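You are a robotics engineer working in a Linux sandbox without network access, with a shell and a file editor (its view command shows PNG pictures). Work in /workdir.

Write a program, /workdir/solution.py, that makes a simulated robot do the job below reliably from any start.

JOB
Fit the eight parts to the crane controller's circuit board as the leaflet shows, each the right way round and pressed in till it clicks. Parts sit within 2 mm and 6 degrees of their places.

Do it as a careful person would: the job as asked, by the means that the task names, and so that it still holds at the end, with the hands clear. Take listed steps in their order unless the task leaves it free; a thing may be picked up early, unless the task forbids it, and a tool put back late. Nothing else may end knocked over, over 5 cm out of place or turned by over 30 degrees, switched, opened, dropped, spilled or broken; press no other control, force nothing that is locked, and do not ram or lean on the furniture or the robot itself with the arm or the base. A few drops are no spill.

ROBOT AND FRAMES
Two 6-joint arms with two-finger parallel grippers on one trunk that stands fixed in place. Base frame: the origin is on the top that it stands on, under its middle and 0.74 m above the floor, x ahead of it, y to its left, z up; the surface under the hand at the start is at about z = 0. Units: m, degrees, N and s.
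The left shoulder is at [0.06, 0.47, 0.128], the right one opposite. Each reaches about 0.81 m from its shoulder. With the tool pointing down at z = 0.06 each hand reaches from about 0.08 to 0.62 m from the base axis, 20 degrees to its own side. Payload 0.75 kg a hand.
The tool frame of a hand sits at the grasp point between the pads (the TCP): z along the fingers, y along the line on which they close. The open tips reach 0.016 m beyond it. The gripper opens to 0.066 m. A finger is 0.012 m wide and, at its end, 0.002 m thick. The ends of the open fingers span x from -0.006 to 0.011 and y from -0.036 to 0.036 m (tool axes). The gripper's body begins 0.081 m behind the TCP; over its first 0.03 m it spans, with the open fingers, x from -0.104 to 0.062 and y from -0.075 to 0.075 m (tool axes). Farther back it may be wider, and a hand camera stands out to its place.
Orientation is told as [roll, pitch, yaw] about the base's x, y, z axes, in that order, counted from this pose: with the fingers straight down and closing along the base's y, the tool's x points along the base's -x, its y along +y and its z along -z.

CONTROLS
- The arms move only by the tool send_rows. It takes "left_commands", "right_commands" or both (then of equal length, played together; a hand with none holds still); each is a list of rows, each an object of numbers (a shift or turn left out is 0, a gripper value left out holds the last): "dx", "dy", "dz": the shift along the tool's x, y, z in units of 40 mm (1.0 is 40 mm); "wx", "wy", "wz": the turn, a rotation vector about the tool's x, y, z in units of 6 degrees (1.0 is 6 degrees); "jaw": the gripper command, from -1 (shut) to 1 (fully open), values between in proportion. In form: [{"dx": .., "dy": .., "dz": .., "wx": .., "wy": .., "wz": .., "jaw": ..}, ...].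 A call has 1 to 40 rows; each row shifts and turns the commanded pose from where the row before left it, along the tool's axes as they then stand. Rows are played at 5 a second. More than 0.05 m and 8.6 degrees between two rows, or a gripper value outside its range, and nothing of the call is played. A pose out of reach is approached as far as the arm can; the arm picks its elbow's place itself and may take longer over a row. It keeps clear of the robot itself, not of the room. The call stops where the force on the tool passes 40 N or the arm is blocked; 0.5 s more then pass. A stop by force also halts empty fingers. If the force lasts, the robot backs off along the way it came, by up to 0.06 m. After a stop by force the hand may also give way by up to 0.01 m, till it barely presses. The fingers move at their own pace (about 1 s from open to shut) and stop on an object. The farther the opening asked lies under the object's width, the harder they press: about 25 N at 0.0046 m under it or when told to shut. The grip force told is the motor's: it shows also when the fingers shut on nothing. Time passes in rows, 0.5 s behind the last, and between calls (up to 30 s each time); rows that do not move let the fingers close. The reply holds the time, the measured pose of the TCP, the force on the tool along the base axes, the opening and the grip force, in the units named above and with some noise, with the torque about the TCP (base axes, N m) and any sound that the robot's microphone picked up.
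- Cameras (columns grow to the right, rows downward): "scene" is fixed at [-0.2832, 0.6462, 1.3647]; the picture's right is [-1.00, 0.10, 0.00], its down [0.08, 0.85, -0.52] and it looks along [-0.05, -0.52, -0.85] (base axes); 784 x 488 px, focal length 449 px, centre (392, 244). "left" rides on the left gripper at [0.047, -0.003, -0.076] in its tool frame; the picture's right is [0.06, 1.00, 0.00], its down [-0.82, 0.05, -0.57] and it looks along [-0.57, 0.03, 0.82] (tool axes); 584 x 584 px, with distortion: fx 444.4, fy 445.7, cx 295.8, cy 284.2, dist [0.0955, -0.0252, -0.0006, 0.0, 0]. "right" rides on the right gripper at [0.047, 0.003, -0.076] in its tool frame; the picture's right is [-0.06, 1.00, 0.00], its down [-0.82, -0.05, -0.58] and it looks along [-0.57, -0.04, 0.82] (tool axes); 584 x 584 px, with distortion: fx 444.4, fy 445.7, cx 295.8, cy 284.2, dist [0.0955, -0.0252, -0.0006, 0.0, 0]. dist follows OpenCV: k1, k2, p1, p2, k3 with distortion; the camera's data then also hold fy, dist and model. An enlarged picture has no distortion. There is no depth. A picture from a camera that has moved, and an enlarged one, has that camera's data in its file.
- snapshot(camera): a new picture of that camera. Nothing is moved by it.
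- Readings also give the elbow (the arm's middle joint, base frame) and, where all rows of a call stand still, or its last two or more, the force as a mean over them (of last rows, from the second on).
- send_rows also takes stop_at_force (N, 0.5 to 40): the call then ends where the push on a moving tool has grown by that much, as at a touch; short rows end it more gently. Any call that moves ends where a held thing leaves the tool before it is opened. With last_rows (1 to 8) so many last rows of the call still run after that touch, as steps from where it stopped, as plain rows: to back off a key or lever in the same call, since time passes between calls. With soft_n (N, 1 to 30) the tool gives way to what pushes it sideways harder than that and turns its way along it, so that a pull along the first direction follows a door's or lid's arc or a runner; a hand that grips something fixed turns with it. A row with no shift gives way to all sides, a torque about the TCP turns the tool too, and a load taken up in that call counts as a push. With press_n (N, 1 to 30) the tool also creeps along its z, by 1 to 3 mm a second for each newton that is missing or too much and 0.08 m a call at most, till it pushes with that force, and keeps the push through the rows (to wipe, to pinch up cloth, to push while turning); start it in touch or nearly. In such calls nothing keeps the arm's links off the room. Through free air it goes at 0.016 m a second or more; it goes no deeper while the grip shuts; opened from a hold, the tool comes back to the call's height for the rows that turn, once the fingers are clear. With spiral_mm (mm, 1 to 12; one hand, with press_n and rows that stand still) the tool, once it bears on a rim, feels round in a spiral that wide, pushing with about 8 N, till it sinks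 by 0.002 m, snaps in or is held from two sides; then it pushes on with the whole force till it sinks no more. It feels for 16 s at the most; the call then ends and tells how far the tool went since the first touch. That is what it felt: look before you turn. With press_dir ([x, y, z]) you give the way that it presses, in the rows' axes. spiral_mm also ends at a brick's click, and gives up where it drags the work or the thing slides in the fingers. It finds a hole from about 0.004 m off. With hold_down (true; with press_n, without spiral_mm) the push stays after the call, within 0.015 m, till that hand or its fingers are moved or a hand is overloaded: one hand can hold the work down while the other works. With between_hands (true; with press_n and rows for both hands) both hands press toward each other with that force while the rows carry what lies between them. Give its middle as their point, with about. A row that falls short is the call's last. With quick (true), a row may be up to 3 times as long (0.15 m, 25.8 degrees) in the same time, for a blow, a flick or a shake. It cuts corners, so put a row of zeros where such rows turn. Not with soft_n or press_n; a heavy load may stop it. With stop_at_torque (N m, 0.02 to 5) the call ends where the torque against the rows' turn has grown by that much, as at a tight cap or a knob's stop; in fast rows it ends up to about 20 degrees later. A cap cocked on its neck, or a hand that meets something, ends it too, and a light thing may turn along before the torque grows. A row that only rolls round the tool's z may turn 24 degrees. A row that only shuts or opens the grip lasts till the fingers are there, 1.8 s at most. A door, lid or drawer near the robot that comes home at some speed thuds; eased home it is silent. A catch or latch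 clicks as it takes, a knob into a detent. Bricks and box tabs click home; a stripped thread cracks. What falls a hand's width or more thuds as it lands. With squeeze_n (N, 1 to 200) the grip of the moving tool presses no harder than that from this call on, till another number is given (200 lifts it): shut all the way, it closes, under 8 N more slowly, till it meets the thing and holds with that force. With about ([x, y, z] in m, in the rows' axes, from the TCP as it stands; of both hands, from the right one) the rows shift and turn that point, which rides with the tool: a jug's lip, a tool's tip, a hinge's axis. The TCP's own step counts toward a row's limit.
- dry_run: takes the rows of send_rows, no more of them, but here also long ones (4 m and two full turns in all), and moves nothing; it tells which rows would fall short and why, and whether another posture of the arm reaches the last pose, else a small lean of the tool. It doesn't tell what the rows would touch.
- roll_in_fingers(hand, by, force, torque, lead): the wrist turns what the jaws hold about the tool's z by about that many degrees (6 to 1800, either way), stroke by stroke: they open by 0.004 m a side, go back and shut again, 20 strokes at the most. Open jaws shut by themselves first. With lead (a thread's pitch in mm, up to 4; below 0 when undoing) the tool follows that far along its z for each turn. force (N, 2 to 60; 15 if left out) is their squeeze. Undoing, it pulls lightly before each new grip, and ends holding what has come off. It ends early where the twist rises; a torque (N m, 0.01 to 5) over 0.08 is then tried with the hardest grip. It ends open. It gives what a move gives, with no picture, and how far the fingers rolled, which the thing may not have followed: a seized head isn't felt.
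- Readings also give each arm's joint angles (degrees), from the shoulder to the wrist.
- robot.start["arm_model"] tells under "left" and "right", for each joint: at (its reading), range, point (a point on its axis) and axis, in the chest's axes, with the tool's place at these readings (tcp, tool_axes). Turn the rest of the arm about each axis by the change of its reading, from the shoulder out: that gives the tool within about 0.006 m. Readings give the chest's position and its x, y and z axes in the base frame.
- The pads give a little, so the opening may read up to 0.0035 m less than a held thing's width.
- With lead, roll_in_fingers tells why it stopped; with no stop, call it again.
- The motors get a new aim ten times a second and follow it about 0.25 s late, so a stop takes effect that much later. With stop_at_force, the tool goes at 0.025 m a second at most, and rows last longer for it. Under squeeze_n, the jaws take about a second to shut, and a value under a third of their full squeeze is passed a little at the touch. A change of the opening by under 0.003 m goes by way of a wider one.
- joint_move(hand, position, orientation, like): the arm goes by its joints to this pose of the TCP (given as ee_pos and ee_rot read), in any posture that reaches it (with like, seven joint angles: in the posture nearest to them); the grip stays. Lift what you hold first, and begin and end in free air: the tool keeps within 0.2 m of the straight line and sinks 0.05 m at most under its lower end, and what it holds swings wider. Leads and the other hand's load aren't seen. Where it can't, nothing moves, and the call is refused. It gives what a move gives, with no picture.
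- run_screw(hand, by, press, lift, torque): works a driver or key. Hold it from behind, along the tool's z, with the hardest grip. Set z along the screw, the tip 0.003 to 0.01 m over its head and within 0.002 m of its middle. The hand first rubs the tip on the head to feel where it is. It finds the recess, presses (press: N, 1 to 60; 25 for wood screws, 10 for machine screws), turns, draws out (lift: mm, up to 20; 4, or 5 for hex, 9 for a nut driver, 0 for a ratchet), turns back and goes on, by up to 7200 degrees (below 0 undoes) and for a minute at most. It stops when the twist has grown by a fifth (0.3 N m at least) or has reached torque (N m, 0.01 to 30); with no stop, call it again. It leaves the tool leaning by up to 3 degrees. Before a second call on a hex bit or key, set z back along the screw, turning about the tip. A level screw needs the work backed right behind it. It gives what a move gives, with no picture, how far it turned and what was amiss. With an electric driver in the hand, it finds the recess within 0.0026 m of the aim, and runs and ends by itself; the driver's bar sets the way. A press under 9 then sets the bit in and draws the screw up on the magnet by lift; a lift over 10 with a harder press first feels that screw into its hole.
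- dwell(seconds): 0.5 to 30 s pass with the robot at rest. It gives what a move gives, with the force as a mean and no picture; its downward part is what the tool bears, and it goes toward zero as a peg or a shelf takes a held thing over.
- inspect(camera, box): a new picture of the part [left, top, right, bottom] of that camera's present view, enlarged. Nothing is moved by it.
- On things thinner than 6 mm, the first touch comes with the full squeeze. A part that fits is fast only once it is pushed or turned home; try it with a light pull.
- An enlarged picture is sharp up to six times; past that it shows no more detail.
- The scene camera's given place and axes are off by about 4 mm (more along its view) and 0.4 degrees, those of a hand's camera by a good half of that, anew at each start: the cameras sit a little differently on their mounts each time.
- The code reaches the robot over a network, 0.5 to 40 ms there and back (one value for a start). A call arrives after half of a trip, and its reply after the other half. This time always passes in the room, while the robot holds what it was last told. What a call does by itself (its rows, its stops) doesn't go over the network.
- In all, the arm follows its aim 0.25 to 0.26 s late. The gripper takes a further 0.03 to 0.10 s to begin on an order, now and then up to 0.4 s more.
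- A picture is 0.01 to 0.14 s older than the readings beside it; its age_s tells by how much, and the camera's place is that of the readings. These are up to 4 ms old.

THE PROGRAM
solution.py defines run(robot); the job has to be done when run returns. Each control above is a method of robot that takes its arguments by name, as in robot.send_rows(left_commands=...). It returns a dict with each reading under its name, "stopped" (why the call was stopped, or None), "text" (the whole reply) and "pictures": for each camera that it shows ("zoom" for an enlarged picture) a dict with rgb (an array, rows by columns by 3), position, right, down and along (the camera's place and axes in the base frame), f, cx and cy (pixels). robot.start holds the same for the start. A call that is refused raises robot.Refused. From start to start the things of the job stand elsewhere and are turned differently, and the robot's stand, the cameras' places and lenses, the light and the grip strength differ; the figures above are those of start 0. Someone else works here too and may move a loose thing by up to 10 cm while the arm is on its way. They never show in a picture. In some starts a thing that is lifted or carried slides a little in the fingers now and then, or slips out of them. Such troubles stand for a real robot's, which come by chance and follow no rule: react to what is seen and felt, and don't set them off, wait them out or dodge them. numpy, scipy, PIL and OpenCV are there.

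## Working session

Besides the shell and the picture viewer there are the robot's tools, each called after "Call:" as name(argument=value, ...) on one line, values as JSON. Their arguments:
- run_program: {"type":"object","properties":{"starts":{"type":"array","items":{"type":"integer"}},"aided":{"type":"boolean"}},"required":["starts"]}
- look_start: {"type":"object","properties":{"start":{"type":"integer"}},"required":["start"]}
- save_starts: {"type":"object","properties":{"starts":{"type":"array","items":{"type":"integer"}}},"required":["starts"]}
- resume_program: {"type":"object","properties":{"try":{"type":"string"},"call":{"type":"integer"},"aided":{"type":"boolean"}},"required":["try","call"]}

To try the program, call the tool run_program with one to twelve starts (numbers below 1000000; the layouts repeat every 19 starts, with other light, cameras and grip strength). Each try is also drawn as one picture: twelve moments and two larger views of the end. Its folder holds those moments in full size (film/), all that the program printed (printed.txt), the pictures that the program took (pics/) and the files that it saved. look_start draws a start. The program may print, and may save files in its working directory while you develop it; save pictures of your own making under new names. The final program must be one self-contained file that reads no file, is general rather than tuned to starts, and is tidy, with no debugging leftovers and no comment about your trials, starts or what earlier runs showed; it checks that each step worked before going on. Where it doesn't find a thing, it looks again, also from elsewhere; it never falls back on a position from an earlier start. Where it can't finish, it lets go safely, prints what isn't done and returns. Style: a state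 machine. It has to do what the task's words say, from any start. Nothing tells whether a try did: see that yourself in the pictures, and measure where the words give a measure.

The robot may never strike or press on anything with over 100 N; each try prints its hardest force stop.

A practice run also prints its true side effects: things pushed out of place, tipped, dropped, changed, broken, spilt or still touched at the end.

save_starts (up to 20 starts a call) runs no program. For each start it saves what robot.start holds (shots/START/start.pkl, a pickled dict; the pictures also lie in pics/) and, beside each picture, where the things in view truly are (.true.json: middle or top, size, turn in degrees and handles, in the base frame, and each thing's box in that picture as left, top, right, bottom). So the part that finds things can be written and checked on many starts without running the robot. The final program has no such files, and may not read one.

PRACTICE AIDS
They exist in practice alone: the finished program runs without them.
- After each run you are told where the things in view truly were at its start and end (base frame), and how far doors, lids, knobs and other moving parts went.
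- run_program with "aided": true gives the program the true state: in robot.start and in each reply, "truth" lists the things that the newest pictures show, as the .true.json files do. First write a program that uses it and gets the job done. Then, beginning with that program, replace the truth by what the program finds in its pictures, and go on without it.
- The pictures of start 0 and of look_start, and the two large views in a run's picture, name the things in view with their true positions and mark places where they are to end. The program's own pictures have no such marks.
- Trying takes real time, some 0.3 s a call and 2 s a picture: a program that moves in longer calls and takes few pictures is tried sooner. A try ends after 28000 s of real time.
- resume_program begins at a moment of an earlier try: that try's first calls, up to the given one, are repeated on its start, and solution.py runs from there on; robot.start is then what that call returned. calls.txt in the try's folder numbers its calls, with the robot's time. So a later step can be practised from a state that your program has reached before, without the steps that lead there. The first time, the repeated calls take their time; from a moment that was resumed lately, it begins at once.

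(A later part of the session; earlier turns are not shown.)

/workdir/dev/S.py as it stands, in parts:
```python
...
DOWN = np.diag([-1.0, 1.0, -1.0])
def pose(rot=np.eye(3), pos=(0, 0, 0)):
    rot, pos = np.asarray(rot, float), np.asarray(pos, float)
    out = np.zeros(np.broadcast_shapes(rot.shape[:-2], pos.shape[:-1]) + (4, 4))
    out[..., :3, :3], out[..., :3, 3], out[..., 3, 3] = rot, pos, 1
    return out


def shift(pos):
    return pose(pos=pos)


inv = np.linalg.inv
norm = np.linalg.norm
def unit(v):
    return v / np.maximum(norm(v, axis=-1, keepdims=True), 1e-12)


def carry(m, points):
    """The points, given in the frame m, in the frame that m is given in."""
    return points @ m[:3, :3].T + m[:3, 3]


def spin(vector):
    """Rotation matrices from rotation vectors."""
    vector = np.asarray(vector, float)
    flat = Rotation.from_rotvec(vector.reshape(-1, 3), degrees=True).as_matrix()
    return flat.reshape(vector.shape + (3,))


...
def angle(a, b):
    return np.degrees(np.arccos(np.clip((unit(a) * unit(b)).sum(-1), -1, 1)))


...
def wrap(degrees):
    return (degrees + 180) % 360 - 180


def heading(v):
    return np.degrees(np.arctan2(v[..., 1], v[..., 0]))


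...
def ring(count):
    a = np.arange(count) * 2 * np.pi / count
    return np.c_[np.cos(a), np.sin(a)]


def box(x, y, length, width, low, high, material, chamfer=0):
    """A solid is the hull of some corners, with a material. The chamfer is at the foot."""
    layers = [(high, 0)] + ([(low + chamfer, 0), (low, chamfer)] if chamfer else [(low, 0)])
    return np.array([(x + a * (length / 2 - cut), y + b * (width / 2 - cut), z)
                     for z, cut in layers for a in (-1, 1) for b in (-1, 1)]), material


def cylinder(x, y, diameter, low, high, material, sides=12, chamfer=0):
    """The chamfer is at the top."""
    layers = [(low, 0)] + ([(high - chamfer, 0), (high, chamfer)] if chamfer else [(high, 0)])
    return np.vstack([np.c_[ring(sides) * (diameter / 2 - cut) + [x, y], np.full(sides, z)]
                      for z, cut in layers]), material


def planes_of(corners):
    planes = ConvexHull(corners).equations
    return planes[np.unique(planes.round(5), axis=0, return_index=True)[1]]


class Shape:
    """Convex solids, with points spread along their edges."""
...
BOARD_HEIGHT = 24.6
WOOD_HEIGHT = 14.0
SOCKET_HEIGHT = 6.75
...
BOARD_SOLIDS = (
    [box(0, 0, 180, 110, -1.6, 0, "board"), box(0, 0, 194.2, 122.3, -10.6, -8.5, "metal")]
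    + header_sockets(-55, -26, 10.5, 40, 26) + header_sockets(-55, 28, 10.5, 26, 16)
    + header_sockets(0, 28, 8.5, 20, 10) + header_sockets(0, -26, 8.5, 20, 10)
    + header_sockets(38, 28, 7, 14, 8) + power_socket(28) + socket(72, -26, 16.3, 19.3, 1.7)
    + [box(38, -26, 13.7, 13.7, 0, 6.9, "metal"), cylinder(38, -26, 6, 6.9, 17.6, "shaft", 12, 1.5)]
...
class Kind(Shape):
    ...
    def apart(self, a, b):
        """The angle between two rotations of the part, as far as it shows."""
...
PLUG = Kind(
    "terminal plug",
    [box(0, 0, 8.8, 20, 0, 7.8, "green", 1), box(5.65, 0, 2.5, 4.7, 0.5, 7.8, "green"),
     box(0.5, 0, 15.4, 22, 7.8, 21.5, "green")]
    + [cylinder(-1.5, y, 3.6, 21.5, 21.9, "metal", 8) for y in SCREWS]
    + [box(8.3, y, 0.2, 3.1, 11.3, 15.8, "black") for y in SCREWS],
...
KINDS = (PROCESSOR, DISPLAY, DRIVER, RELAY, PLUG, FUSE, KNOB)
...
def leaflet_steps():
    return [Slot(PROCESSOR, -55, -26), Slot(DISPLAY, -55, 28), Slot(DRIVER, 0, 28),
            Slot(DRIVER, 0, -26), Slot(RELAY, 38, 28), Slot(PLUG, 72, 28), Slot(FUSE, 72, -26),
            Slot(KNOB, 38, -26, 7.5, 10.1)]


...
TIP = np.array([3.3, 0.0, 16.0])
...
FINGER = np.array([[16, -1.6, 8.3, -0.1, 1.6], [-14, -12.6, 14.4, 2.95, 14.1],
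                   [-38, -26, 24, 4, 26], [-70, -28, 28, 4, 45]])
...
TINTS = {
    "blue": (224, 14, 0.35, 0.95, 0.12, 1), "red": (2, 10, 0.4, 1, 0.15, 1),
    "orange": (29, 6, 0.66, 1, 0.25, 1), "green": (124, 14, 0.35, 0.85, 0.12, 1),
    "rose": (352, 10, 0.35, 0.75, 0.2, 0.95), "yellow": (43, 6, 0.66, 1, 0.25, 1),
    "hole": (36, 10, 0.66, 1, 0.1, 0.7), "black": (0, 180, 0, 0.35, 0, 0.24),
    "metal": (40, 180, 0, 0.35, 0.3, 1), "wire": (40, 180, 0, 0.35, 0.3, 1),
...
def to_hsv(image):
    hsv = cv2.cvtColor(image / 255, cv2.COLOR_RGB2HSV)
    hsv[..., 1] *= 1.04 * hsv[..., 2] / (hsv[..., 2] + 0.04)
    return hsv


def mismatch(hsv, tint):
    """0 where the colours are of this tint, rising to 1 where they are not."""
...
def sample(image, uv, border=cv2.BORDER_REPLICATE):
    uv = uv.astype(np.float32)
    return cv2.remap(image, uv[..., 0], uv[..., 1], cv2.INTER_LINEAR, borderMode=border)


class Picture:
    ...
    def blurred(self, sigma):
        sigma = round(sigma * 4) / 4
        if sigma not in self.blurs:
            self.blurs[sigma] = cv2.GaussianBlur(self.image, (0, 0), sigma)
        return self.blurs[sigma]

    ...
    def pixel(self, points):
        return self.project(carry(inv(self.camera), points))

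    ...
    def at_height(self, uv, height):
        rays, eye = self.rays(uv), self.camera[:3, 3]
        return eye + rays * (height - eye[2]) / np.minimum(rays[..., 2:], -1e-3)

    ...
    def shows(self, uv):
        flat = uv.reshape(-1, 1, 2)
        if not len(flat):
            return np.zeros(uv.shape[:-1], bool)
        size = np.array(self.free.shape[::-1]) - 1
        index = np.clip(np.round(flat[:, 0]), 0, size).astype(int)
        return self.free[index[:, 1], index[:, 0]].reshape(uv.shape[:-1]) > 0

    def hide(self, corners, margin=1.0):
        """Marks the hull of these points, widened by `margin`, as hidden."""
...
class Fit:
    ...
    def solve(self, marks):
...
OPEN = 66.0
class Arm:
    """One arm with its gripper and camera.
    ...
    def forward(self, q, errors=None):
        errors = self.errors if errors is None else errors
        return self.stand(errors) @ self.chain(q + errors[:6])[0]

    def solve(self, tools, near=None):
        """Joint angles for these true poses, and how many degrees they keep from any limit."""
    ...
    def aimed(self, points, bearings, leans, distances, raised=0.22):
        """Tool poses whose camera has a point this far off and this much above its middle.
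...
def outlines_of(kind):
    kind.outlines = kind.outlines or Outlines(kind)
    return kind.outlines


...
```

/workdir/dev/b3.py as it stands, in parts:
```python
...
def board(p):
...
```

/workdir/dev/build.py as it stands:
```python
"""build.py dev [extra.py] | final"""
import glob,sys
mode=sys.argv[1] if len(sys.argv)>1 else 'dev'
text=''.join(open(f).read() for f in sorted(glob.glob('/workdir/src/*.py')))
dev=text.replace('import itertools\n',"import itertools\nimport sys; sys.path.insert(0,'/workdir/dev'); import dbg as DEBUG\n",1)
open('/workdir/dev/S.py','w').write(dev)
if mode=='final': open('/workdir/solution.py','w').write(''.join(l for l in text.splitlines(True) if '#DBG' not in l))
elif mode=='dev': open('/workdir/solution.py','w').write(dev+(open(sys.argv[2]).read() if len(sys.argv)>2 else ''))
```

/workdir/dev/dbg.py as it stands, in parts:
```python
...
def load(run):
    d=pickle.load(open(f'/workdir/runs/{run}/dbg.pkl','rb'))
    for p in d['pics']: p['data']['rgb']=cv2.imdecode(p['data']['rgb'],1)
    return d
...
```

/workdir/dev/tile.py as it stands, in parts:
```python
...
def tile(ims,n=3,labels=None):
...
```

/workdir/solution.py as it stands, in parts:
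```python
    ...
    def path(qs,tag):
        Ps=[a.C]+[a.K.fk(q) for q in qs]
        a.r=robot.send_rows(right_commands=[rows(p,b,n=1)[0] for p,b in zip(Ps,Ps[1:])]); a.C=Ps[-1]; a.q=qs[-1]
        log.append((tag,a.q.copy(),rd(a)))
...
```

View /workdir/v/a.png

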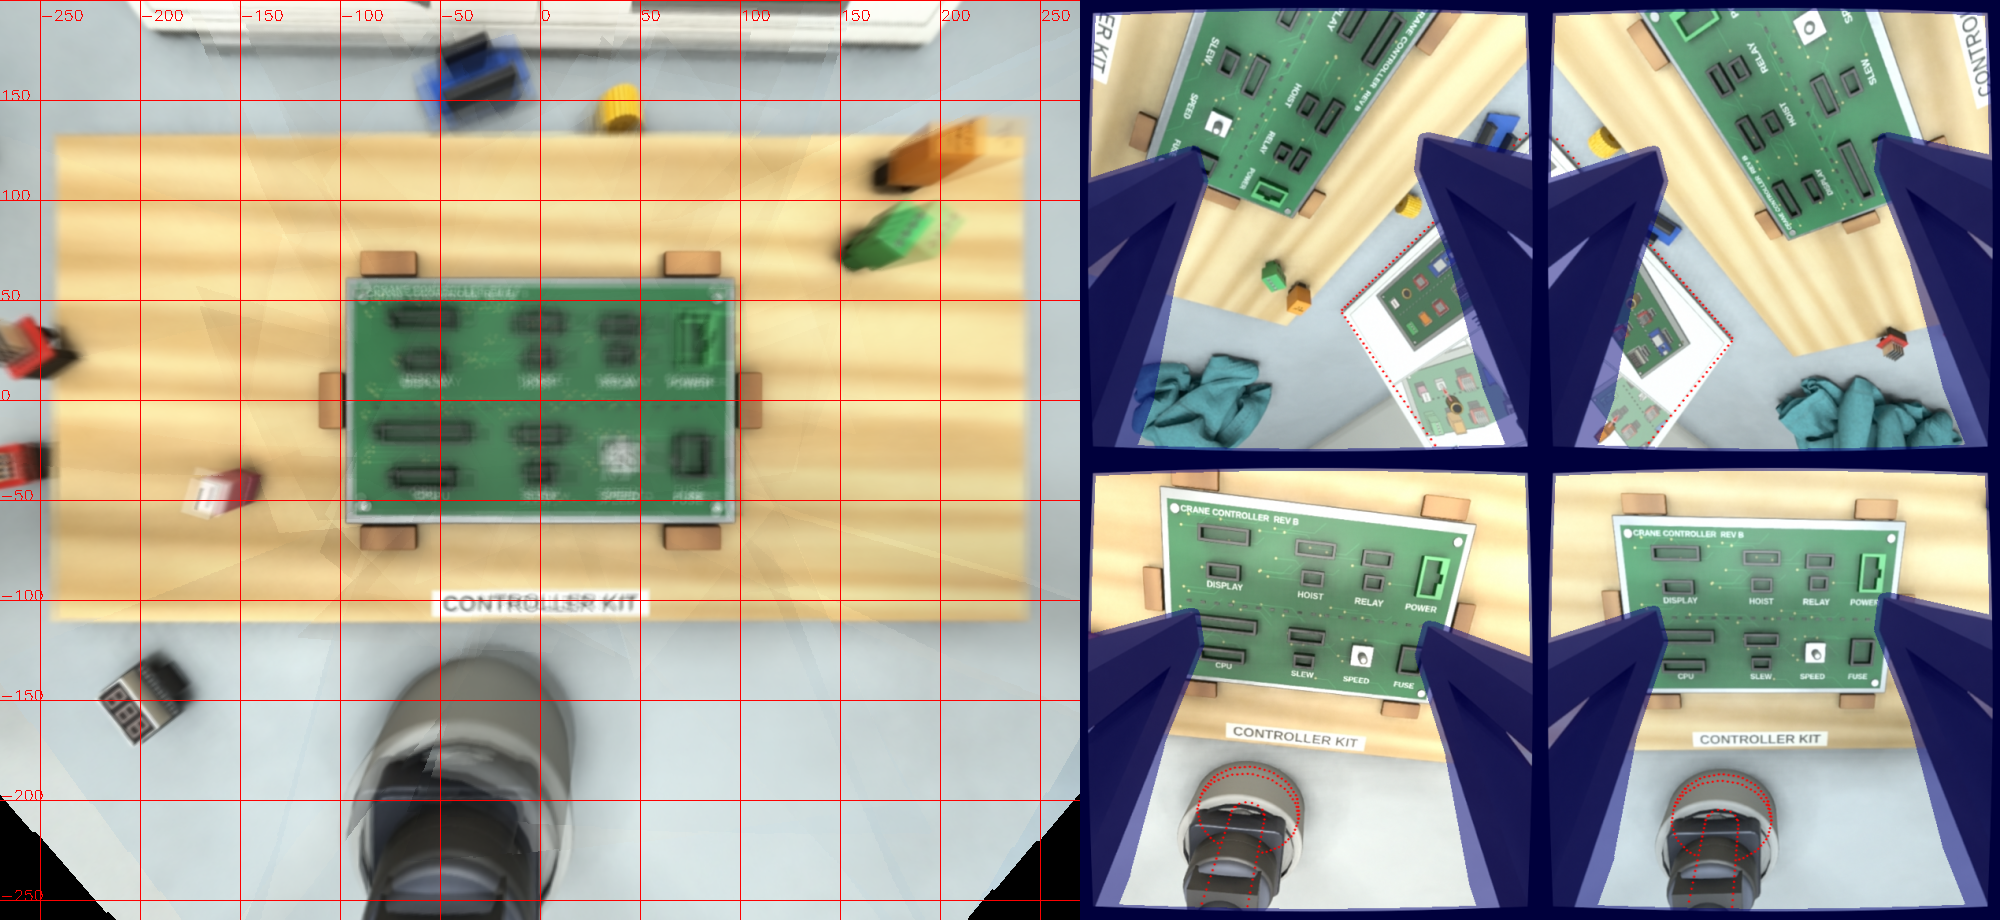

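```bash
cd /workdir && cat > src/f_room.py <<'E'


# ---------------------------------------------------------------- what is in the way

WOOD = box(0, 12, 500, 250, -BOARD_HEIGHT, WOOD_HEIGHT - BOARD_HEIGHT, "wood")[0]
CLEATS = ([box(a * 76, b * 68, 28, 13, -11, -5.5, "wood")[0] for a in (-1, 1) for b in (-1, 1)]
          + [box(a * 105, 0, 13, 28, -11, -5.5, "wood")[0] for a in (-1, 1)])
# The leaflet's frame lies under the middle of its foot, x the way it leans.
LEAFLET = np.array([(x + back, y, z) for x, z in ((0, 0), (189.5, 265)) for back in (0, 4)
                    for y in (-210, 210)])
STANDS = [cylinder(0, 0, 112, 0, 450, "robot")[0]] + [
    cylinder(60, y, diameter, 0, height, "robot")[0]
    for y in (-470, 470) for diameter, height in ((210, 22), (130, 180))]


def lattice(low, high, pitch):
    """Points on the faces of a box."""
    axes = [np.linspace(a, b, int((b - a) / pitch) + 2) for a, b in zip(low, high)]
    points = np.array(list(itertools.product(*axes)))
    return points[((points == low) | (points == high)).any(1)]


GRIPPER_BODY = np.vstack([
    lattice((-30, -75, -100), (30, 75, -70), 25), lattice((30, -24, -95), (62, 24, -70), 20),
    lattice((-112, -25, -140), (-30, 25, -97), 28), lattice((-35, -35, -235), (35, 35, -100), 45)])


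def gripper_points(width):
    """Points on the gripper in the tool frame, and how much room each wants."""
    points = []
    for z in (16, 13, 10, 6, 2, -3, -8, -14, -22, -30, -38, -52):
        left, right, inner, outer = (np.interp(-z, -FINGER[:, 0], FINGER[:, k]) for k in range(1, 5))
        points += [(x, side * (width / 2 + y), z) for side in (-1, 1) for y in (inner, outer)
                   for x in (left, (left + right) / 2, right)]
    points = np.vstack([points, GRIPPER_BODY])
    return points, np.interp(-points[:, 2], [-16, 30, 70, 200], [1.0, 3.0, 5.0, 12.0])


class Block:
    """A convex obstacle."""

    def __init__(self, corners):
        self.corners, self.planes = corners, planes_of(corners)
        self.low, self.high = corners.min(0), corners.max(0)

    def distance(self, points):
        return (points @ self.planes[:, :3].T + self.planes[:, 3]).max(-1)


class Thing:
    """A loose part, or a patch of colour that may be one. Its pose is None till it is examined."""

    def __init__(self, kind, point, merit=1.0, m=None):
        self.kind, self.point, self.merit, self.pose = kind, point, merit, m

    def settle(self, m):
        self.pose, self.point = m, carry(m, self.kind.centre)

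    def block(self):
        if self.pose is not None:
            return Block(carry(self.pose, self.kind.hull))
        return Block(cylinder(*self.point[:2], 1.8 * self.kind.radius, 0, self.point[2] + 16, "")[0])


class Room:
    """All that is known of the table."""

    def __init__(self):
        self.board, self.leaflet, self.cloths = None, None, []
        self.slots, self.things = leaflet_steps(), []
        self.refresh()

    def refresh(self):
        """Rebuilds the models after the board, the leaflet, a cloth or a slot has changed."""
        fitted = [(carry(slot.seat, corners), material) for slot in self.slots if slot.filled
                  for corners, material in slot.kind.solids]
        self.board_shape = Shape(BOARD_SOLIDS + fitted, 2.5)
        self.fixed = [Block(corners) for corners in STANDS + self.cloths]
        if self.leaflet is not None:
            self.fixed.append(Block(carry(self.leaflet, LEAFLET)))
        if self.board is not None:
            kit = [WOOD, box(0, 0, 196, 124, -11, -8, "")[0], box(0, 0, 180, 110, -9, 0, "")[0],
                   box(2, 1, 160, 88, 0, SOCKET_HEIGHT, "")[0], cylinder(38, -26, 7, 0, 18, "")[0]]
            self.fixed += [Block(carry(self.board, corners)) for corners in kit + CLEATS]
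            self.fixed += [Block(carry(self.board @ slot.seat, slot.kind.hull))
                           for slot in self.slots if slot.filled]

    def blocks(self, without=None):
        return self.fixed + [thing.block() for thing in self.things if thing is not without]

    def distance(self, points, blocks, limit=30.0):
        """How far the points are from the table and the blocks, up to a limit."""
        flat = points.reshape(-1, 3)
        out = np.minimum(flat[:, 2], limit)
        low, high = flat.min(0, initial=1e9), flat.max(0, initial=-1e9)
        for block in blocks:
            if (low < block.high + limit).all() and (high > block.low - limit).all():
                near = np.flatnonzero(((flat > block.low - limit) & (flat < block.high + limit)).all(1))
                out[near] = np.minimum(out[near], block.distance(flat[near]))
        return out.reshape(points.shape[:-1])

    def clearance(self, tools, width, blocks, load=None):
        """The room to spare round the gripper, and round a load's corners, at these poses."""
        points, wanted = gripper_points(width)
        if load is not None:
            points, wanted = np.vstack([points, load]), np.r_[wanted, np.ones(len(load))]
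        placed = points @ np.swapaxes(tools[..., :3, :3], -1, -2) + tools[..., None, :3, 3]
        return (self.distance(placed, blocks) - wanted).min(-1)

    def over_wood(self, points):
        """How far inside the wood's edge the points lie, seen from above."""
        local = carry(inv(self.board), points)
        return np.minimum(250 - np.abs(local[..., 0]), 125 - np.abs(local[..., 1] - 12))

    def over_board(self, points):
        local = carry(inv(self.board), points)
        return np.minimum(90 - np.abs(local[..., 0]), 55 - np.abs(local[..., 1]))

    def ground(self, points):
        return np.where(self.over_board(points) > 0, BOARD_HEIGHT,
                        np.where(self.over_wood(points) > 0, WOOD_HEIGHT, 0.0))

    def in_sight(self, eyes, point, blocks):
        spots = point + unit(eyes - point)[..., None, :] * np.arange(22, 150, 8)[:, None]
        return self.distance(spots, blocks).min(-1)


def find_leaflet(pictures, board):
    """The leaflet's pose, from its bright foot and sides. None if the pictures don't show it."""
    lean = unit(LEAFLET[-3] - LEAFLET[1]) * [1, 0, 1]
    foot = [(y * Y, lean) for y in np.linspace(-200, 200, 41)]
    sides = [(s * 210 * Y + k * lean, -s * Y) for s in (-1, 1) for k in np.linspace(8, 120, 12)]
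    edge, inward = (np.array(column) for column in zip(*foot + sides))
    probes = np.array([edge + 3 * inward, edge - 3 * inward])
    greys = [p.blurred(1.0).min(2) * p.free for p in pictures]

    def merits(poses):
        spots = probes[:, None] @ np.swapaxes(poses[:, :3, :3], 1, 2) + poses[:, None, :3, 3]
        total = np.zeros(len(poses))
        for picture, grey in zip(pictures, greys):
            inside, outside = (sample(grey, picture.pixel(s), cv2.BORDER_CONSTANT) for s in spots)
            step = np.clip((inside - outside) / (inside + 10), -0.15, 0.15)
            total += (step * (np.minimum(inside, outside) > 25) * (inside > 110)).sum(1)
        return total

    best = pose(board[:3, :3] @ spin(90 * Z), carry(board, 195 * Y) * [1, 1, 0])
    for xs, ys, yaws in ((np.arange(-54, 55, 3), np.arange(-120, 121, 20), np.arange(-9, 10, 1.5)),
                         (np.arange(-4, 5, 1), np.arange(-24, 25, 3), np.arange(-1.5, 2, 0.5))):
        grid = np.array(list(itertools.product(xs, ys, [0], yaws)))
        poses = best @ pose(spin(np.outer(grid[:, 3], Z)), grid[:, :3])
        merit = merits(poses)
        best = poses[merit.argmax()]
    return best if merit.max() > 3 else None


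def find_cloths(pictures, room):
    """Heaps standing on the parts of the table that look like cloth from wherever they are seen."""
    pitch = 6.0
    grid = np.dstack(np.meshgrid(np.arange(0, 640, pitch), np.arange(-700, 700, pitch)))
    points = np.dstack([grid, np.full(grid.shape[:2], 12.0)])
    cloth, bare = np.zeros(grid.shape[:2]), np.zeros(grid.shape[:2])
    for picture in pictures:
        uv = picture.pixel(points)
        teal = sample(mismatch(to_hsv(picture.blurred(1.5)), TINTS["cloth"]), uv) < 0.4
        teal = cv2.morphologyEx(teal.astype(np.uint8), cv2.MORPH_CLOSE, np.ones((5, 5))) > 0
        cloth, bare = cloth + (teal & picture.shows(uv)), bare + (~teal & picture.shows(uv))
    mask = ((cloth > 0) & (bare == 0) & (room.over_board(points) < -30)).astype(np.uint8)
    count, labels = cv2.connectedComponents(cv2.morphologyEx(mask, cv2.MORPH_OPEN, np.ones((3, 3))))
    heaps = []
    for label in range(1, count):
        foot = grid[labels == label]
        if len(foot) > 60:
            inward = foot.mean(0) - foot
            top = foot + unit(inward) * np.minimum(45, 0.8 * norm(inward, axis=1))[:, None]
            corners = np.vstack([np.c_[xy, np.full(len(xy), z)] for xy, z in ((foot, 0), (foot, 25), (top, 135))])
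            heaps.append(corners[ConvexHull(corners).vertices])
    return heaps


def find_patches(picture, room):
    """Things that may be loose parts, from the patches of their colours in a picture."""
    hsv, found = to_hsv(picture.blurred(1.0)), []
    free = picture.free.copy()
    known = [carry(room.board, corners) for corners, _ in room.board_shape.solids[2:]] + STANDS
    for corners in known + ([] if room.leaflet is None else [carry(room.leaflet, LEAFLET[:4] + [8, 0, 11]).tolist()
                                                             + carry(room.leaflet, LEAFLET[4:]).tolist()]):
        if carry(inv(picture.camera), np.array(corners))[:, 2].max() > 30:
            picture.hide(np.array(corners), 1.5)
    free, picture.free = picture.free, free
    for kind in KINDS:
        mask = ((mismatch(hsv, TINTS[kind.colour]) < 0.4) * free).astype(np.uint8)
        mask = cv2.morphologyEx(mask, cv2.MORPH_OPEN, np.ones((2, 2)))
        count, labels = cv2.connectedComponents(cv2.dilate(mask, np.ones((9, 9))))
        for label in range(1, count):
            spots = np.argwhere((labels == label) & (mask > 0))[:, ::-1]
            point = picture.at_height(spots.mean(0), 18)
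            point = picture.at_height(spots.mean(0), room.ground(point) + 11)
            scale = picture.scale(point)
            area = len(spots) / (scale * kind.radius) ** 2
            span = norm(np.ptp(spots, axis=0)) / (scale * kind.radius)
            on_board = room.over_board(point) > -12
            if (0.1 < area < 3.2 and span < 4 and scale > 0.8 and room.over_wood(point) > -170
                    and not (on_board and kind is PLUG)):
                found.append(Thing(kind, point, min(area, 1.0)))
    return found
E
cat > src/g_plan.py <<'E'


# ---------------------------------------------------------------- planning

BACK = 32.0


def pinch(axis, side, place, tilt=0.0, bite=0.0):
    """Tool poses in a part's frame with the fingertips `bite` beyond a place."""
    closing = side * np.eye(3)[axis]
    rot = np.c_[np.cross(closing, -Z), closing, -Z] @ spin(np.multiply.outer(tilt, Y))
    return pose(rot, place + rot @ (bite * Z - TIP))


def same_poses(kind, m):
    """All the poses in which the part lies just as it does in m."""
    if kind.twins == 0:
        if np.hypot(m[2, 0], m[2, 1]) > 0.1:
            return m @ pose(spin(heading(m[2, :2]) * Z))[None]
        return m @ pose(spin(np.outer(np.arange(0, 180, 15), Z)))
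    return m[None]


def moves_to_stand(up):
    """How many turnings over it takes to stand a part up that has this direction upward."""
    return np.digitize(angle(up, Z), [20, 128])


def come_to_rest(kind, rot, axis):
    """The rotation that a part, let go on the table, rolls into about this axis, and its fall."""
    rots = spin(np.outer(np.arange(-120, 121, 2), axis)) @ rot
    heights = -((kind.hull - kind.weight) @ rots[:, 2].T).min(0)
    k = 60
    while 0 < k < 120 and min(heights[k - 1], heights[k + 1]) < heights[k] - 1e-6:
        k += 1 if heights[k + 1] < heights[k - 1] else -1
    return rots[k], heights[60] - heights[k]


class Plan:
    """An arm takes a part by `grasp` (the tool in the part's frame) and brings it to `goal`."""

    def __init__(self, arm, start, grasp, width, opening, merit):
        self.arm, self.start, self.grasp, self.merit = arm, start, grasp, merit
        self.width, self.opening = width, opening
        self.goal, self.resting, self.fits = None, None, False

    def to(self, goal, merit, resting=None):
        plan = Plan(self.arm, self.start, self.grasp, self.width, self.opening, self.merit + merit)
        plan.goal, plan.resting, plan.fits = goal, resting, resting is None
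        return plan


class Planner:
    """Chooses how to take a part and where to bring it. `daring` is the room it may lack."""

    def __init__(self, room, arms, thing, slot, daring=0.0):
        self.room, self.arms, self.kind, self.slot = room, arms, thing.kind, slot
        self.blocks, self.daring = room.blocks(thing), daring
        self.seatings = {}

    def ease(self, arm, tools):
        """How well an arm gets at these tool poses and away from them; under 0 if it can't."""
        margin = arm.solve(np.array([tools, tools @ shift(-BACK * Z), shift(BACK * Z) @ tools]))[1].min(0)
        across = (tools[:, 1, 3] * arm.pivots[0, 1] < 0) & (tools[:, 0, 3] < 120)
        return np.where((margin > 4) & ~across, np.minimum(margin, 30) / 8, -100)

    def spare(self, tools, width):
        poses = np.array([tools @ shift(-back * Z) for back in (0, 8, 18, BACK)])
        return (self.room.clearance(poses, width, self.blocks) - [[0], [0], [1], [3]]).min(0) + self.daring

    def picks(self, m, grasps, widths):
        """Plans, as yet without a goal, for those of the grasps that can be made."""
        plans = []
        for start in same_poses(self.kind, m):
            for width in np.unique(widths):
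                chosen = grasps[(widths == width) & ((start @ grasps)[:, 2, 2] < -0.45)]
                if len(chosen):
                    wide, narrow = min(width + 15, OPEN), width + 8
                    spares = np.array([self.spare(start @ chosen, wide), self.spare(start @ chosen, narrow)])
                    merits = np.where(spares < 0, -100, np.minimum(spares, 4) - [[0], [2.5]])
                    plans += [Plan(None, start, grasp, width, (wide, narrow)[merit.argmax()], merit.max())
                              for grasp, merit in zip(chosen, merits.T) if merit.max() > -50]
        if not plans:
            return []
        tools = np.array([plan.start @ plan.grasp for plan in plans])
        return [Plan(arm, plan.start, plan.grasp, plan.width, plan.opening, plan.merit + ease)
                for arm in self.arms for plan, ease in zip(plans, self.ease(arm, tools)) if ease > 0]

    def seating(self, plan):
        """The best of the seats that suit the part for this arm and grasp, and its merit."""
        key = plan.arm.side, plan.grasp.tobytes()
        if key not in self.seatings:
            turns = {0: (0, 90, 180, 270), 1: (0,), 2: (0, 180)}[self.kind.twins]
            seats = self.room.board @ self.slot.seat @ pose(spin(np.outer(turns, Z)))
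            tools = seats @ plan.grasp
            view = self.room.over_board(tools[:, :3, 3] + 55 * tools[:, :3, 0])
            spare = self.room.clearance(shift(4 * Z) @ tools, plan.width + 10, self.blocks)
            ease = self.ease(plan.arm, tools)
            merits = 2 * ease + np.clip(view, -20, 20) / 4 - 100 * ((spare < -self.daring) | (ease < 2.2))
            self.seatings[key] = seats[merits.argmax()], merits.max()
        return self.seatings[key]

    def fitting(self, m):
        """The best plan that takes the part straight to its slot, or None."""
        grasps = [(pinch(axis, side, height * Z), width)
                  for axis, width, height in self.kind.grips for side in (-1, 1)]
        plans = [plan.to(*self.seating(plan)) for plan in self.picks(m, *map(np.array, zip(*grasps)))]
        return max((plan for plan in plans if plan.merit > 0), key=lambda plan: plan.merit, default=None)

    def spots(self, near):
        """Open, level places to put the part down, the handiest first."""
        room, radius = self.room, self.kind.radius
        grid = np.array(list(itertools.product(np.arange(-330, 331, 22.0), np.arange(-200, 131, 22.0), [0])))
        spots = carry(room.board, grid)
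        spots[:, 2] = room.ground(spots)
        rim = spots[:, None] + np.c_[ring(12) * (radius + 12), np.zeros(12)]
        level = (room.ground(rim) == spots[:, 2:]).all(1) & (room.over_board(spots) < -radius - 35)
        others = [block for block in self.blocks if block.high[2] > WOOD_HEIGHT + 1]
        free = np.min([block.distance(spots + 4 * Z) for block in others], 0) - radius
        cost = (norm((spots - room.board[:3, 3])[:, :2], axis=1) + 0.3 * norm(spots - near, axis=1)
                - 2.0 * np.minimum(free, 55) + 25 * (spots[:, 2] == 0))
        chosen = []
        for k in np.argsort(cost):
            if level[k] and free[k] > 15 and spots[k, 0] > 110 and all(norm(spots[k] - s) > 40 for s in chosen):
                chosen.append(spots[k])
        return np.array(chosen).reshape(-1, 3)

    def turnings(self, plans):
        """For each plan the best tilt at which to put the part down: merit, tilt, plan, rest."""
        kind, tilts = self.kind, np.arange(-66, 67, 6.0)
        tools = pose(spin(np.outer(tilts, Y)) @ DOWN)
        out, known = [], {}
        for plan in plans:
            key = plan.grasp.tobytes()
            if key not in known:
                parts = tools @ inv(plan.grasp)
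                lowest = (kind.hull @ parts[:, 2, :3].T).min(0) + parts[:, 2, 3]
                spare = self.room.clearance(shift(np.outer(-lowest, Z)) @ tools, plan.width, []) + self.daring
                known[key] = (-1e9, 0, None)
                for k in np.flatnonzero(spare > 0):
                    rests = [come_to_rest(kind, spin(off * Y) @ parts[k, :3, :3], Y) for off in (0, -5, 5)]
                    left = max(moves_to_stand(rot[2]) for rot, _ in rests)
                    shaky = max(kind.apart(rests[0][0], rot) for rot, _ in rests) > 12
                    merit = (min(spare[k], 4) - 30 * left - 12 * shaky - 1.2 * rests[0][1]
                             - abs(tilts[k]) / 15)
                    known[key] = max(known[key], (merit, tilts[k], rests[0][0]), key=lambda t: t[0])
            merit, tilt, rest = known[key]
            if rest is not None:
                slant = angle((plan.start @ plan.grasp)[:3, 2], -Z)
                out.append((plan.merit + merit - slant / 15, tilt, plan, rest))
        return sorted(out, key=lambda t: -t[0])

    def set_downs(self, plan, tilt, rest, spots):
        """Plans that put the part down on these spots with the tool at this tilt, the best first."""
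        kind, yaws = self.kind, spin(np.outer(np.arange(0, 360, 30), Z))
        rots = np.tile(yaws @ spin(tilt * Y) @ DOWN @ plan.grasp[:3, :3].T, (len(spots), 1, 1))
        where, rests = np.repeat(spots, len(yaws), 0), np.tile(yaws @ rest, (len(spots), 1, 1))

        def standing(r):
            return pose(r, where - (r @ kind.weight) * [1, 1, 0] - np.outer((kind.hull @ r[:, 2].T).min(0), Z))

        goals = standing(rots)
        spare = self.spare(goals @ plan.grasp, min(plan.width + 12, OPEN))
        merits = (np.where(spare > 0, np.minimum(spare, 5), -100) + self.ease(plan.arm, goals @ plan.grasp)
                  - 0.25 * (np.arange(len(goals)) // len(yaws)))
        return [plan.to(goals[k], merits[k], standing(rests)[k]) for k in np.argsort(-merits) if merits[k] > -50]

    def moving(self, m, look_ahead=True, better_only=False):
        """The best plan that puts the part down more nearly upright, or handier. Or None."""
        tilts = np.arange(-180, 180, 7.5)
        grasps = [(grasp, width) for axis, width, across, height in self.kind.holds for side in (-1, 1)
                  for grasp in pinch(axis, side, across * np.eye(3)[1 - axis] + height * Z, tilts, 3.0)]
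        grasps += [(grasp, width) for axis, width, height in self.kind.grips for side in (-1, 1)
                   for grasp in pinch(axis, side, height * Z, np.arange(-30, 31, 10.0))]
        options = self.turnings(self.picks(m, *map(np.array, zip(*grasps))))
        spots, now = self.spots(m[:3, 3]), moves_to_stand(m[2, :3])
        for left in range(now + (not better_only)):
            tried = set()
            for _, tilt, plan, rest in options:
                way = plan.arm.side, plan.width, np.sign(tilt), np.sign((plan.start @ plan.grasp)[2, 0])
                if moves_to_stand(rest[2]) != left or way in tried or len(tried) > 5:
                    continue
                tried.add(way)
                reachable = spots[norm((spots - plan.arm.pivots[1])[:, :2], axis=1) < 640][:12]
                downs = self.set_downs(plan, tilt, rest, reachable) if len(reachable) else []
                if downs and not look_ahead:
                    return downs[0]
                for down in downs[:60 if left == 0 else 6]:
                    if self.fitting(down.resting) if left == 0 else self.moving(down.resting, False, True):
                        return down
        return None


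def choose_plan(room, arms, thing, slot):
    for daring in (0.0, 1.5, 4.0):
        planner = Planner(room, arms, thing, slot, daring)
        plan = planner.fitting(thing.pose) or planner.moving(thing.pose)
        if plan:
            return plan
    return None


def route(room, arm, goal, blocks, load=None):
    """Joint angles to go through so as to get to `goal` clear of everything."""
    def raised(q, height):
        tool = arm.forward(q)
        inward = unit((arm.pivots[1] - tool[:3, 3]) * [1, 1, 0])
        for pull in (0, 0.5, 1.2):
            up, margin = arm.solve(shift(height * (Z + pull * inward)) @ tool, q)
            if margin > 0:
                return up
        return q

    def spare(path):
        legs = [np.linspace(a, b, int(np.abs(b - a).max() / 2.5) + 2) for a, b in zip([arm.q] + path, path)]
        tools = arm.forward(np.vstack(legs))
        from_ends = np.minimum(*(norm(tools[:, :3, 3] - tools[k, :3, 3], axis=1) for k in (0, -1)))
        wanted = np.minimum(0.3 * from_ends, 16)
        return (room.clearance(tools, max(arm.width, arm.asked), blocks, load) - wanted).min()

    paths = [[goal]]
    for height in (35, 80, 140):
        if spare(paths[-1]) > 0:
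            return paths[-1]
        above = raised(arm.q, height), raised(goal, height)
        paths.append([above[0], above[1], goal])
    return max(paths, key=spare)


def viewpoint(room, arms, point, bearing, leans, distances, blocks, keep_from=()):
    """An arm and its joint angles for a look at a point, along a bearing if one is wanted."""
    options = np.array(list(itertools.product(np.arange(0, 360, 20.0) + (bearing or 0), leans, distances)))
    best = (-1e9, None, None)
    for arm in arms:
        tools = arm.aimed(point, *options.T, raised=0.1)
        q, margin = arm.solve(tools)
        merit = (np.minimum(margin, 20) / 4 - np.abs(q - arm.q).max(1) / 40
                 - np.abs(options[:, 1] - leans[0]) / 5 - np.abs(options[:, 2] - distances[0]) / 20
                 + np.minimum(room.in_sight((tools @ arm.mount)[:, :3, 3], point, blocks), 10))
        if bearing is not None:
            merit -= np.abs(wrap(options[:, 0] - bearing)) / 6
        for other in keep_from:
            merit -= np.maximum(80 - np.abs(wrap(options[:, 0] - other)), 0) / 4
        across = (tools[:, 1, 3] * arm.pivots[0, 1] < 0) & (tools[:, 0, 3] < 120)
        merit[(margin < 5) | across | (room.clearance(tools, OPEN, blocks) < 10)] = -1e9
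        if merit.max() > best[0]:
            best = merit.max(), arm, q[merit.argmax()]
    return best[1:]
E
cat > dev/t4.py <<'E'
import sys; sys.path.insert(0,'/workdir/dev')
import pickle,time,dbg,json,glob
from S import *
K={k.name:k for k in KINDS}; rng=np.random.default_rng(int(sys.argv[1]) if len(sys.argv)>1 else 0)
class R: pass
for s in range(19):
    r=R(); r.start=pickle.load(open(f'shots/{s}/start.pkl','rb')); arms=[Arm(r,h) for h in('left','right')]
    th={}
    for f in glob.glob(f'shots/{s}/pics/*.true.json'):
        d=json.load(open(f))
        for t in (d if isinstance(d,list) else d['things']): th[(t['name'],tuple(t['centre']))]=t
    room=Room()
    for t in th.values():
        c=np.array(t['centre'])*1000
        if t['name'].startswith('controller'): room.board=pose(spin(-90*Z),[c[0],c[1],BOARD_HEIGHT])
        elif 'leaflet' in t['name']: room.leaflet=pose(spin((t['yaw']+90)*Z),c*[1,1,0])@shift(-96.5*X)
        elif 'corners' in t:
            foot=np.array(t['corners'])[:,:2]*1000; top=foot+unit(foot.mean(0)-foot)*45
            room.cloths.append(np.vstack([np.c_[xy,np.full(4,z)] for xy,z in((foot,0),(foot,25),(top,135))]))
        elif t['name'] in K:
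            k=K[t['name']]; rests=[x for x in outlines_of(k).rests if abs(angle(x[2],Z)-t['tilt'])<5] or [spin(t['tilt']*X)]
            rot=spin(t['yaw']*Z)@rests[rng.integers(len(rests))]; m=pose(rot,c-rot@k.centre); m[2,3]+=t['foot_top_z'][0]*1000-carry(m,k.hull)[:,2].min()
            room.things.append(Thing(k,c,1,m))
    room.refresh(); out=[]; t0=time.time()
    for slot in room.slots:
        g=next((x for x in room.things if x.kind is slot.kind),None)
        if g is not None:
            txt=slot.kind.name[:3]+'%d:'%angle(g.pose[:3,2],Z)
            for n in range(5):
                p=choose_plan(room,arms,g,slot)
                if p is None: txt+='NONE'; break
                if p.fits: txt+=p.arm.side[0].upper(); break
                txt+='%s%d(%d>%d)'%(p.arm.side[0],angle(p.resting[:3,2],Z),angle((p.start@p.grasp)[:3,2],-Z),angle((p.goal@p.grasp)[:3,2],-Z)); g.settle(p.resting)
            out.append(txt); room.things.remove(g)
        slot.filled=True; room.refresh()
    print(s,' '.join(out),'%.0fs'%(time.time()-t0),flush=True)
E
python dev/build.py lib && time python dev/t4.py
```

```text
0 pro0:L dis0:R mot0:L mot180:l108(29>41)l0(33>48)L rel89:r0(22>53)R ter0:R car0:R spe180:r90(7>53)r0(0>48)R 3s
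1 pro178:l0(23>59)L dis0:L mot0:L mot0:L rel0:R ter0:R spe90:r0(14>30)R 2s
2 pro0:L mot0:l0(0>0)R mot0:l0(0>0)R rel0:R ter0:R car0:R spe0:R 3s
3 pro0:L dis5:l0(11>11)L mot0:L mot108:r0(25>53)R rel0:R ter0:R car0:R spe0:R 1s
4 pro0:l0(7>5)L dis0:r0(22>24)L mot0:L mot0:r0(0>0)R rel0:R ter0:R 2s
5 pro0:R dis0:l0(0>0)L mot0:L rel0:R 1s
6 pro0:l0(0>0)L dis0:R mot0:R mot0:l0(0>0)R ter0:R car0:R spe0:R 2s
7 pro0:R dis180:l120(0>53)l0(22>53)L mot108:l108(4>5)l0(41>53)R mot108:l108(4>5)l0(33>42)L ter0:r0(7>5)R car0:R 4s
8 pro0:L dis180:l120(7>48)l0(45>30)L mot0:l0(9>5)L mot0:L rel89:l89(7>5)l0(21>53)L ter0:R 3s
9 pro0:R dis104:r0(29>30)R mot0:L mot0:R rel0:R ter0:R spe0:R 1s
10 pro0:L dis180:l118(15>42)l0(21>53)L mot0:L mot0:l0(0>0)L rel0:R ter0:R spe0:L 2s
11 dis0:L mot0:L mot0:R rel0:R ter0:R car0:R spe180:r90(7>53)r0(15>53)R 2s
12 pro0:R dis0:L mot0:l0(0>0)R mot180:l107(14>53)l0(31>48)R rel0:R ter0:R car0:R 2s
13 dis0:L mot0:L mot0:L rel0:R ter0:R car0:R 1s
14 pro89:l0(44>42)L dis135:l119(7>5)l0(14>59)L mot107:l0(25>53)L mot0:L rel0:R ter0:R car0:R spe0:R 3s
15 dis0:R mot0:R mot107:l107(2>0)l0(24>53)R rel0:R ter0:R spe0:R 2s
16 pro0:L dis0:R mot108:l107(3>0)l0(47>53)L mot0:R rel0:R ter0:R car0:R spe0:R 1s
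17 pro39:l0(4>42)L dis4:L mot180:l108(29>42)l0(33>48)L mot0:L rel0:R ter0:R car0:R spe0:R 2s
18 pro40:r0(2>36)R dis0:L mot0:L mot107:l0(25>53)L rel0:R ter0:R car0:l0(0>0)R spe0:R 3s
real	0m44.229s
user	0m54.278s
sys	0m0.464s
```

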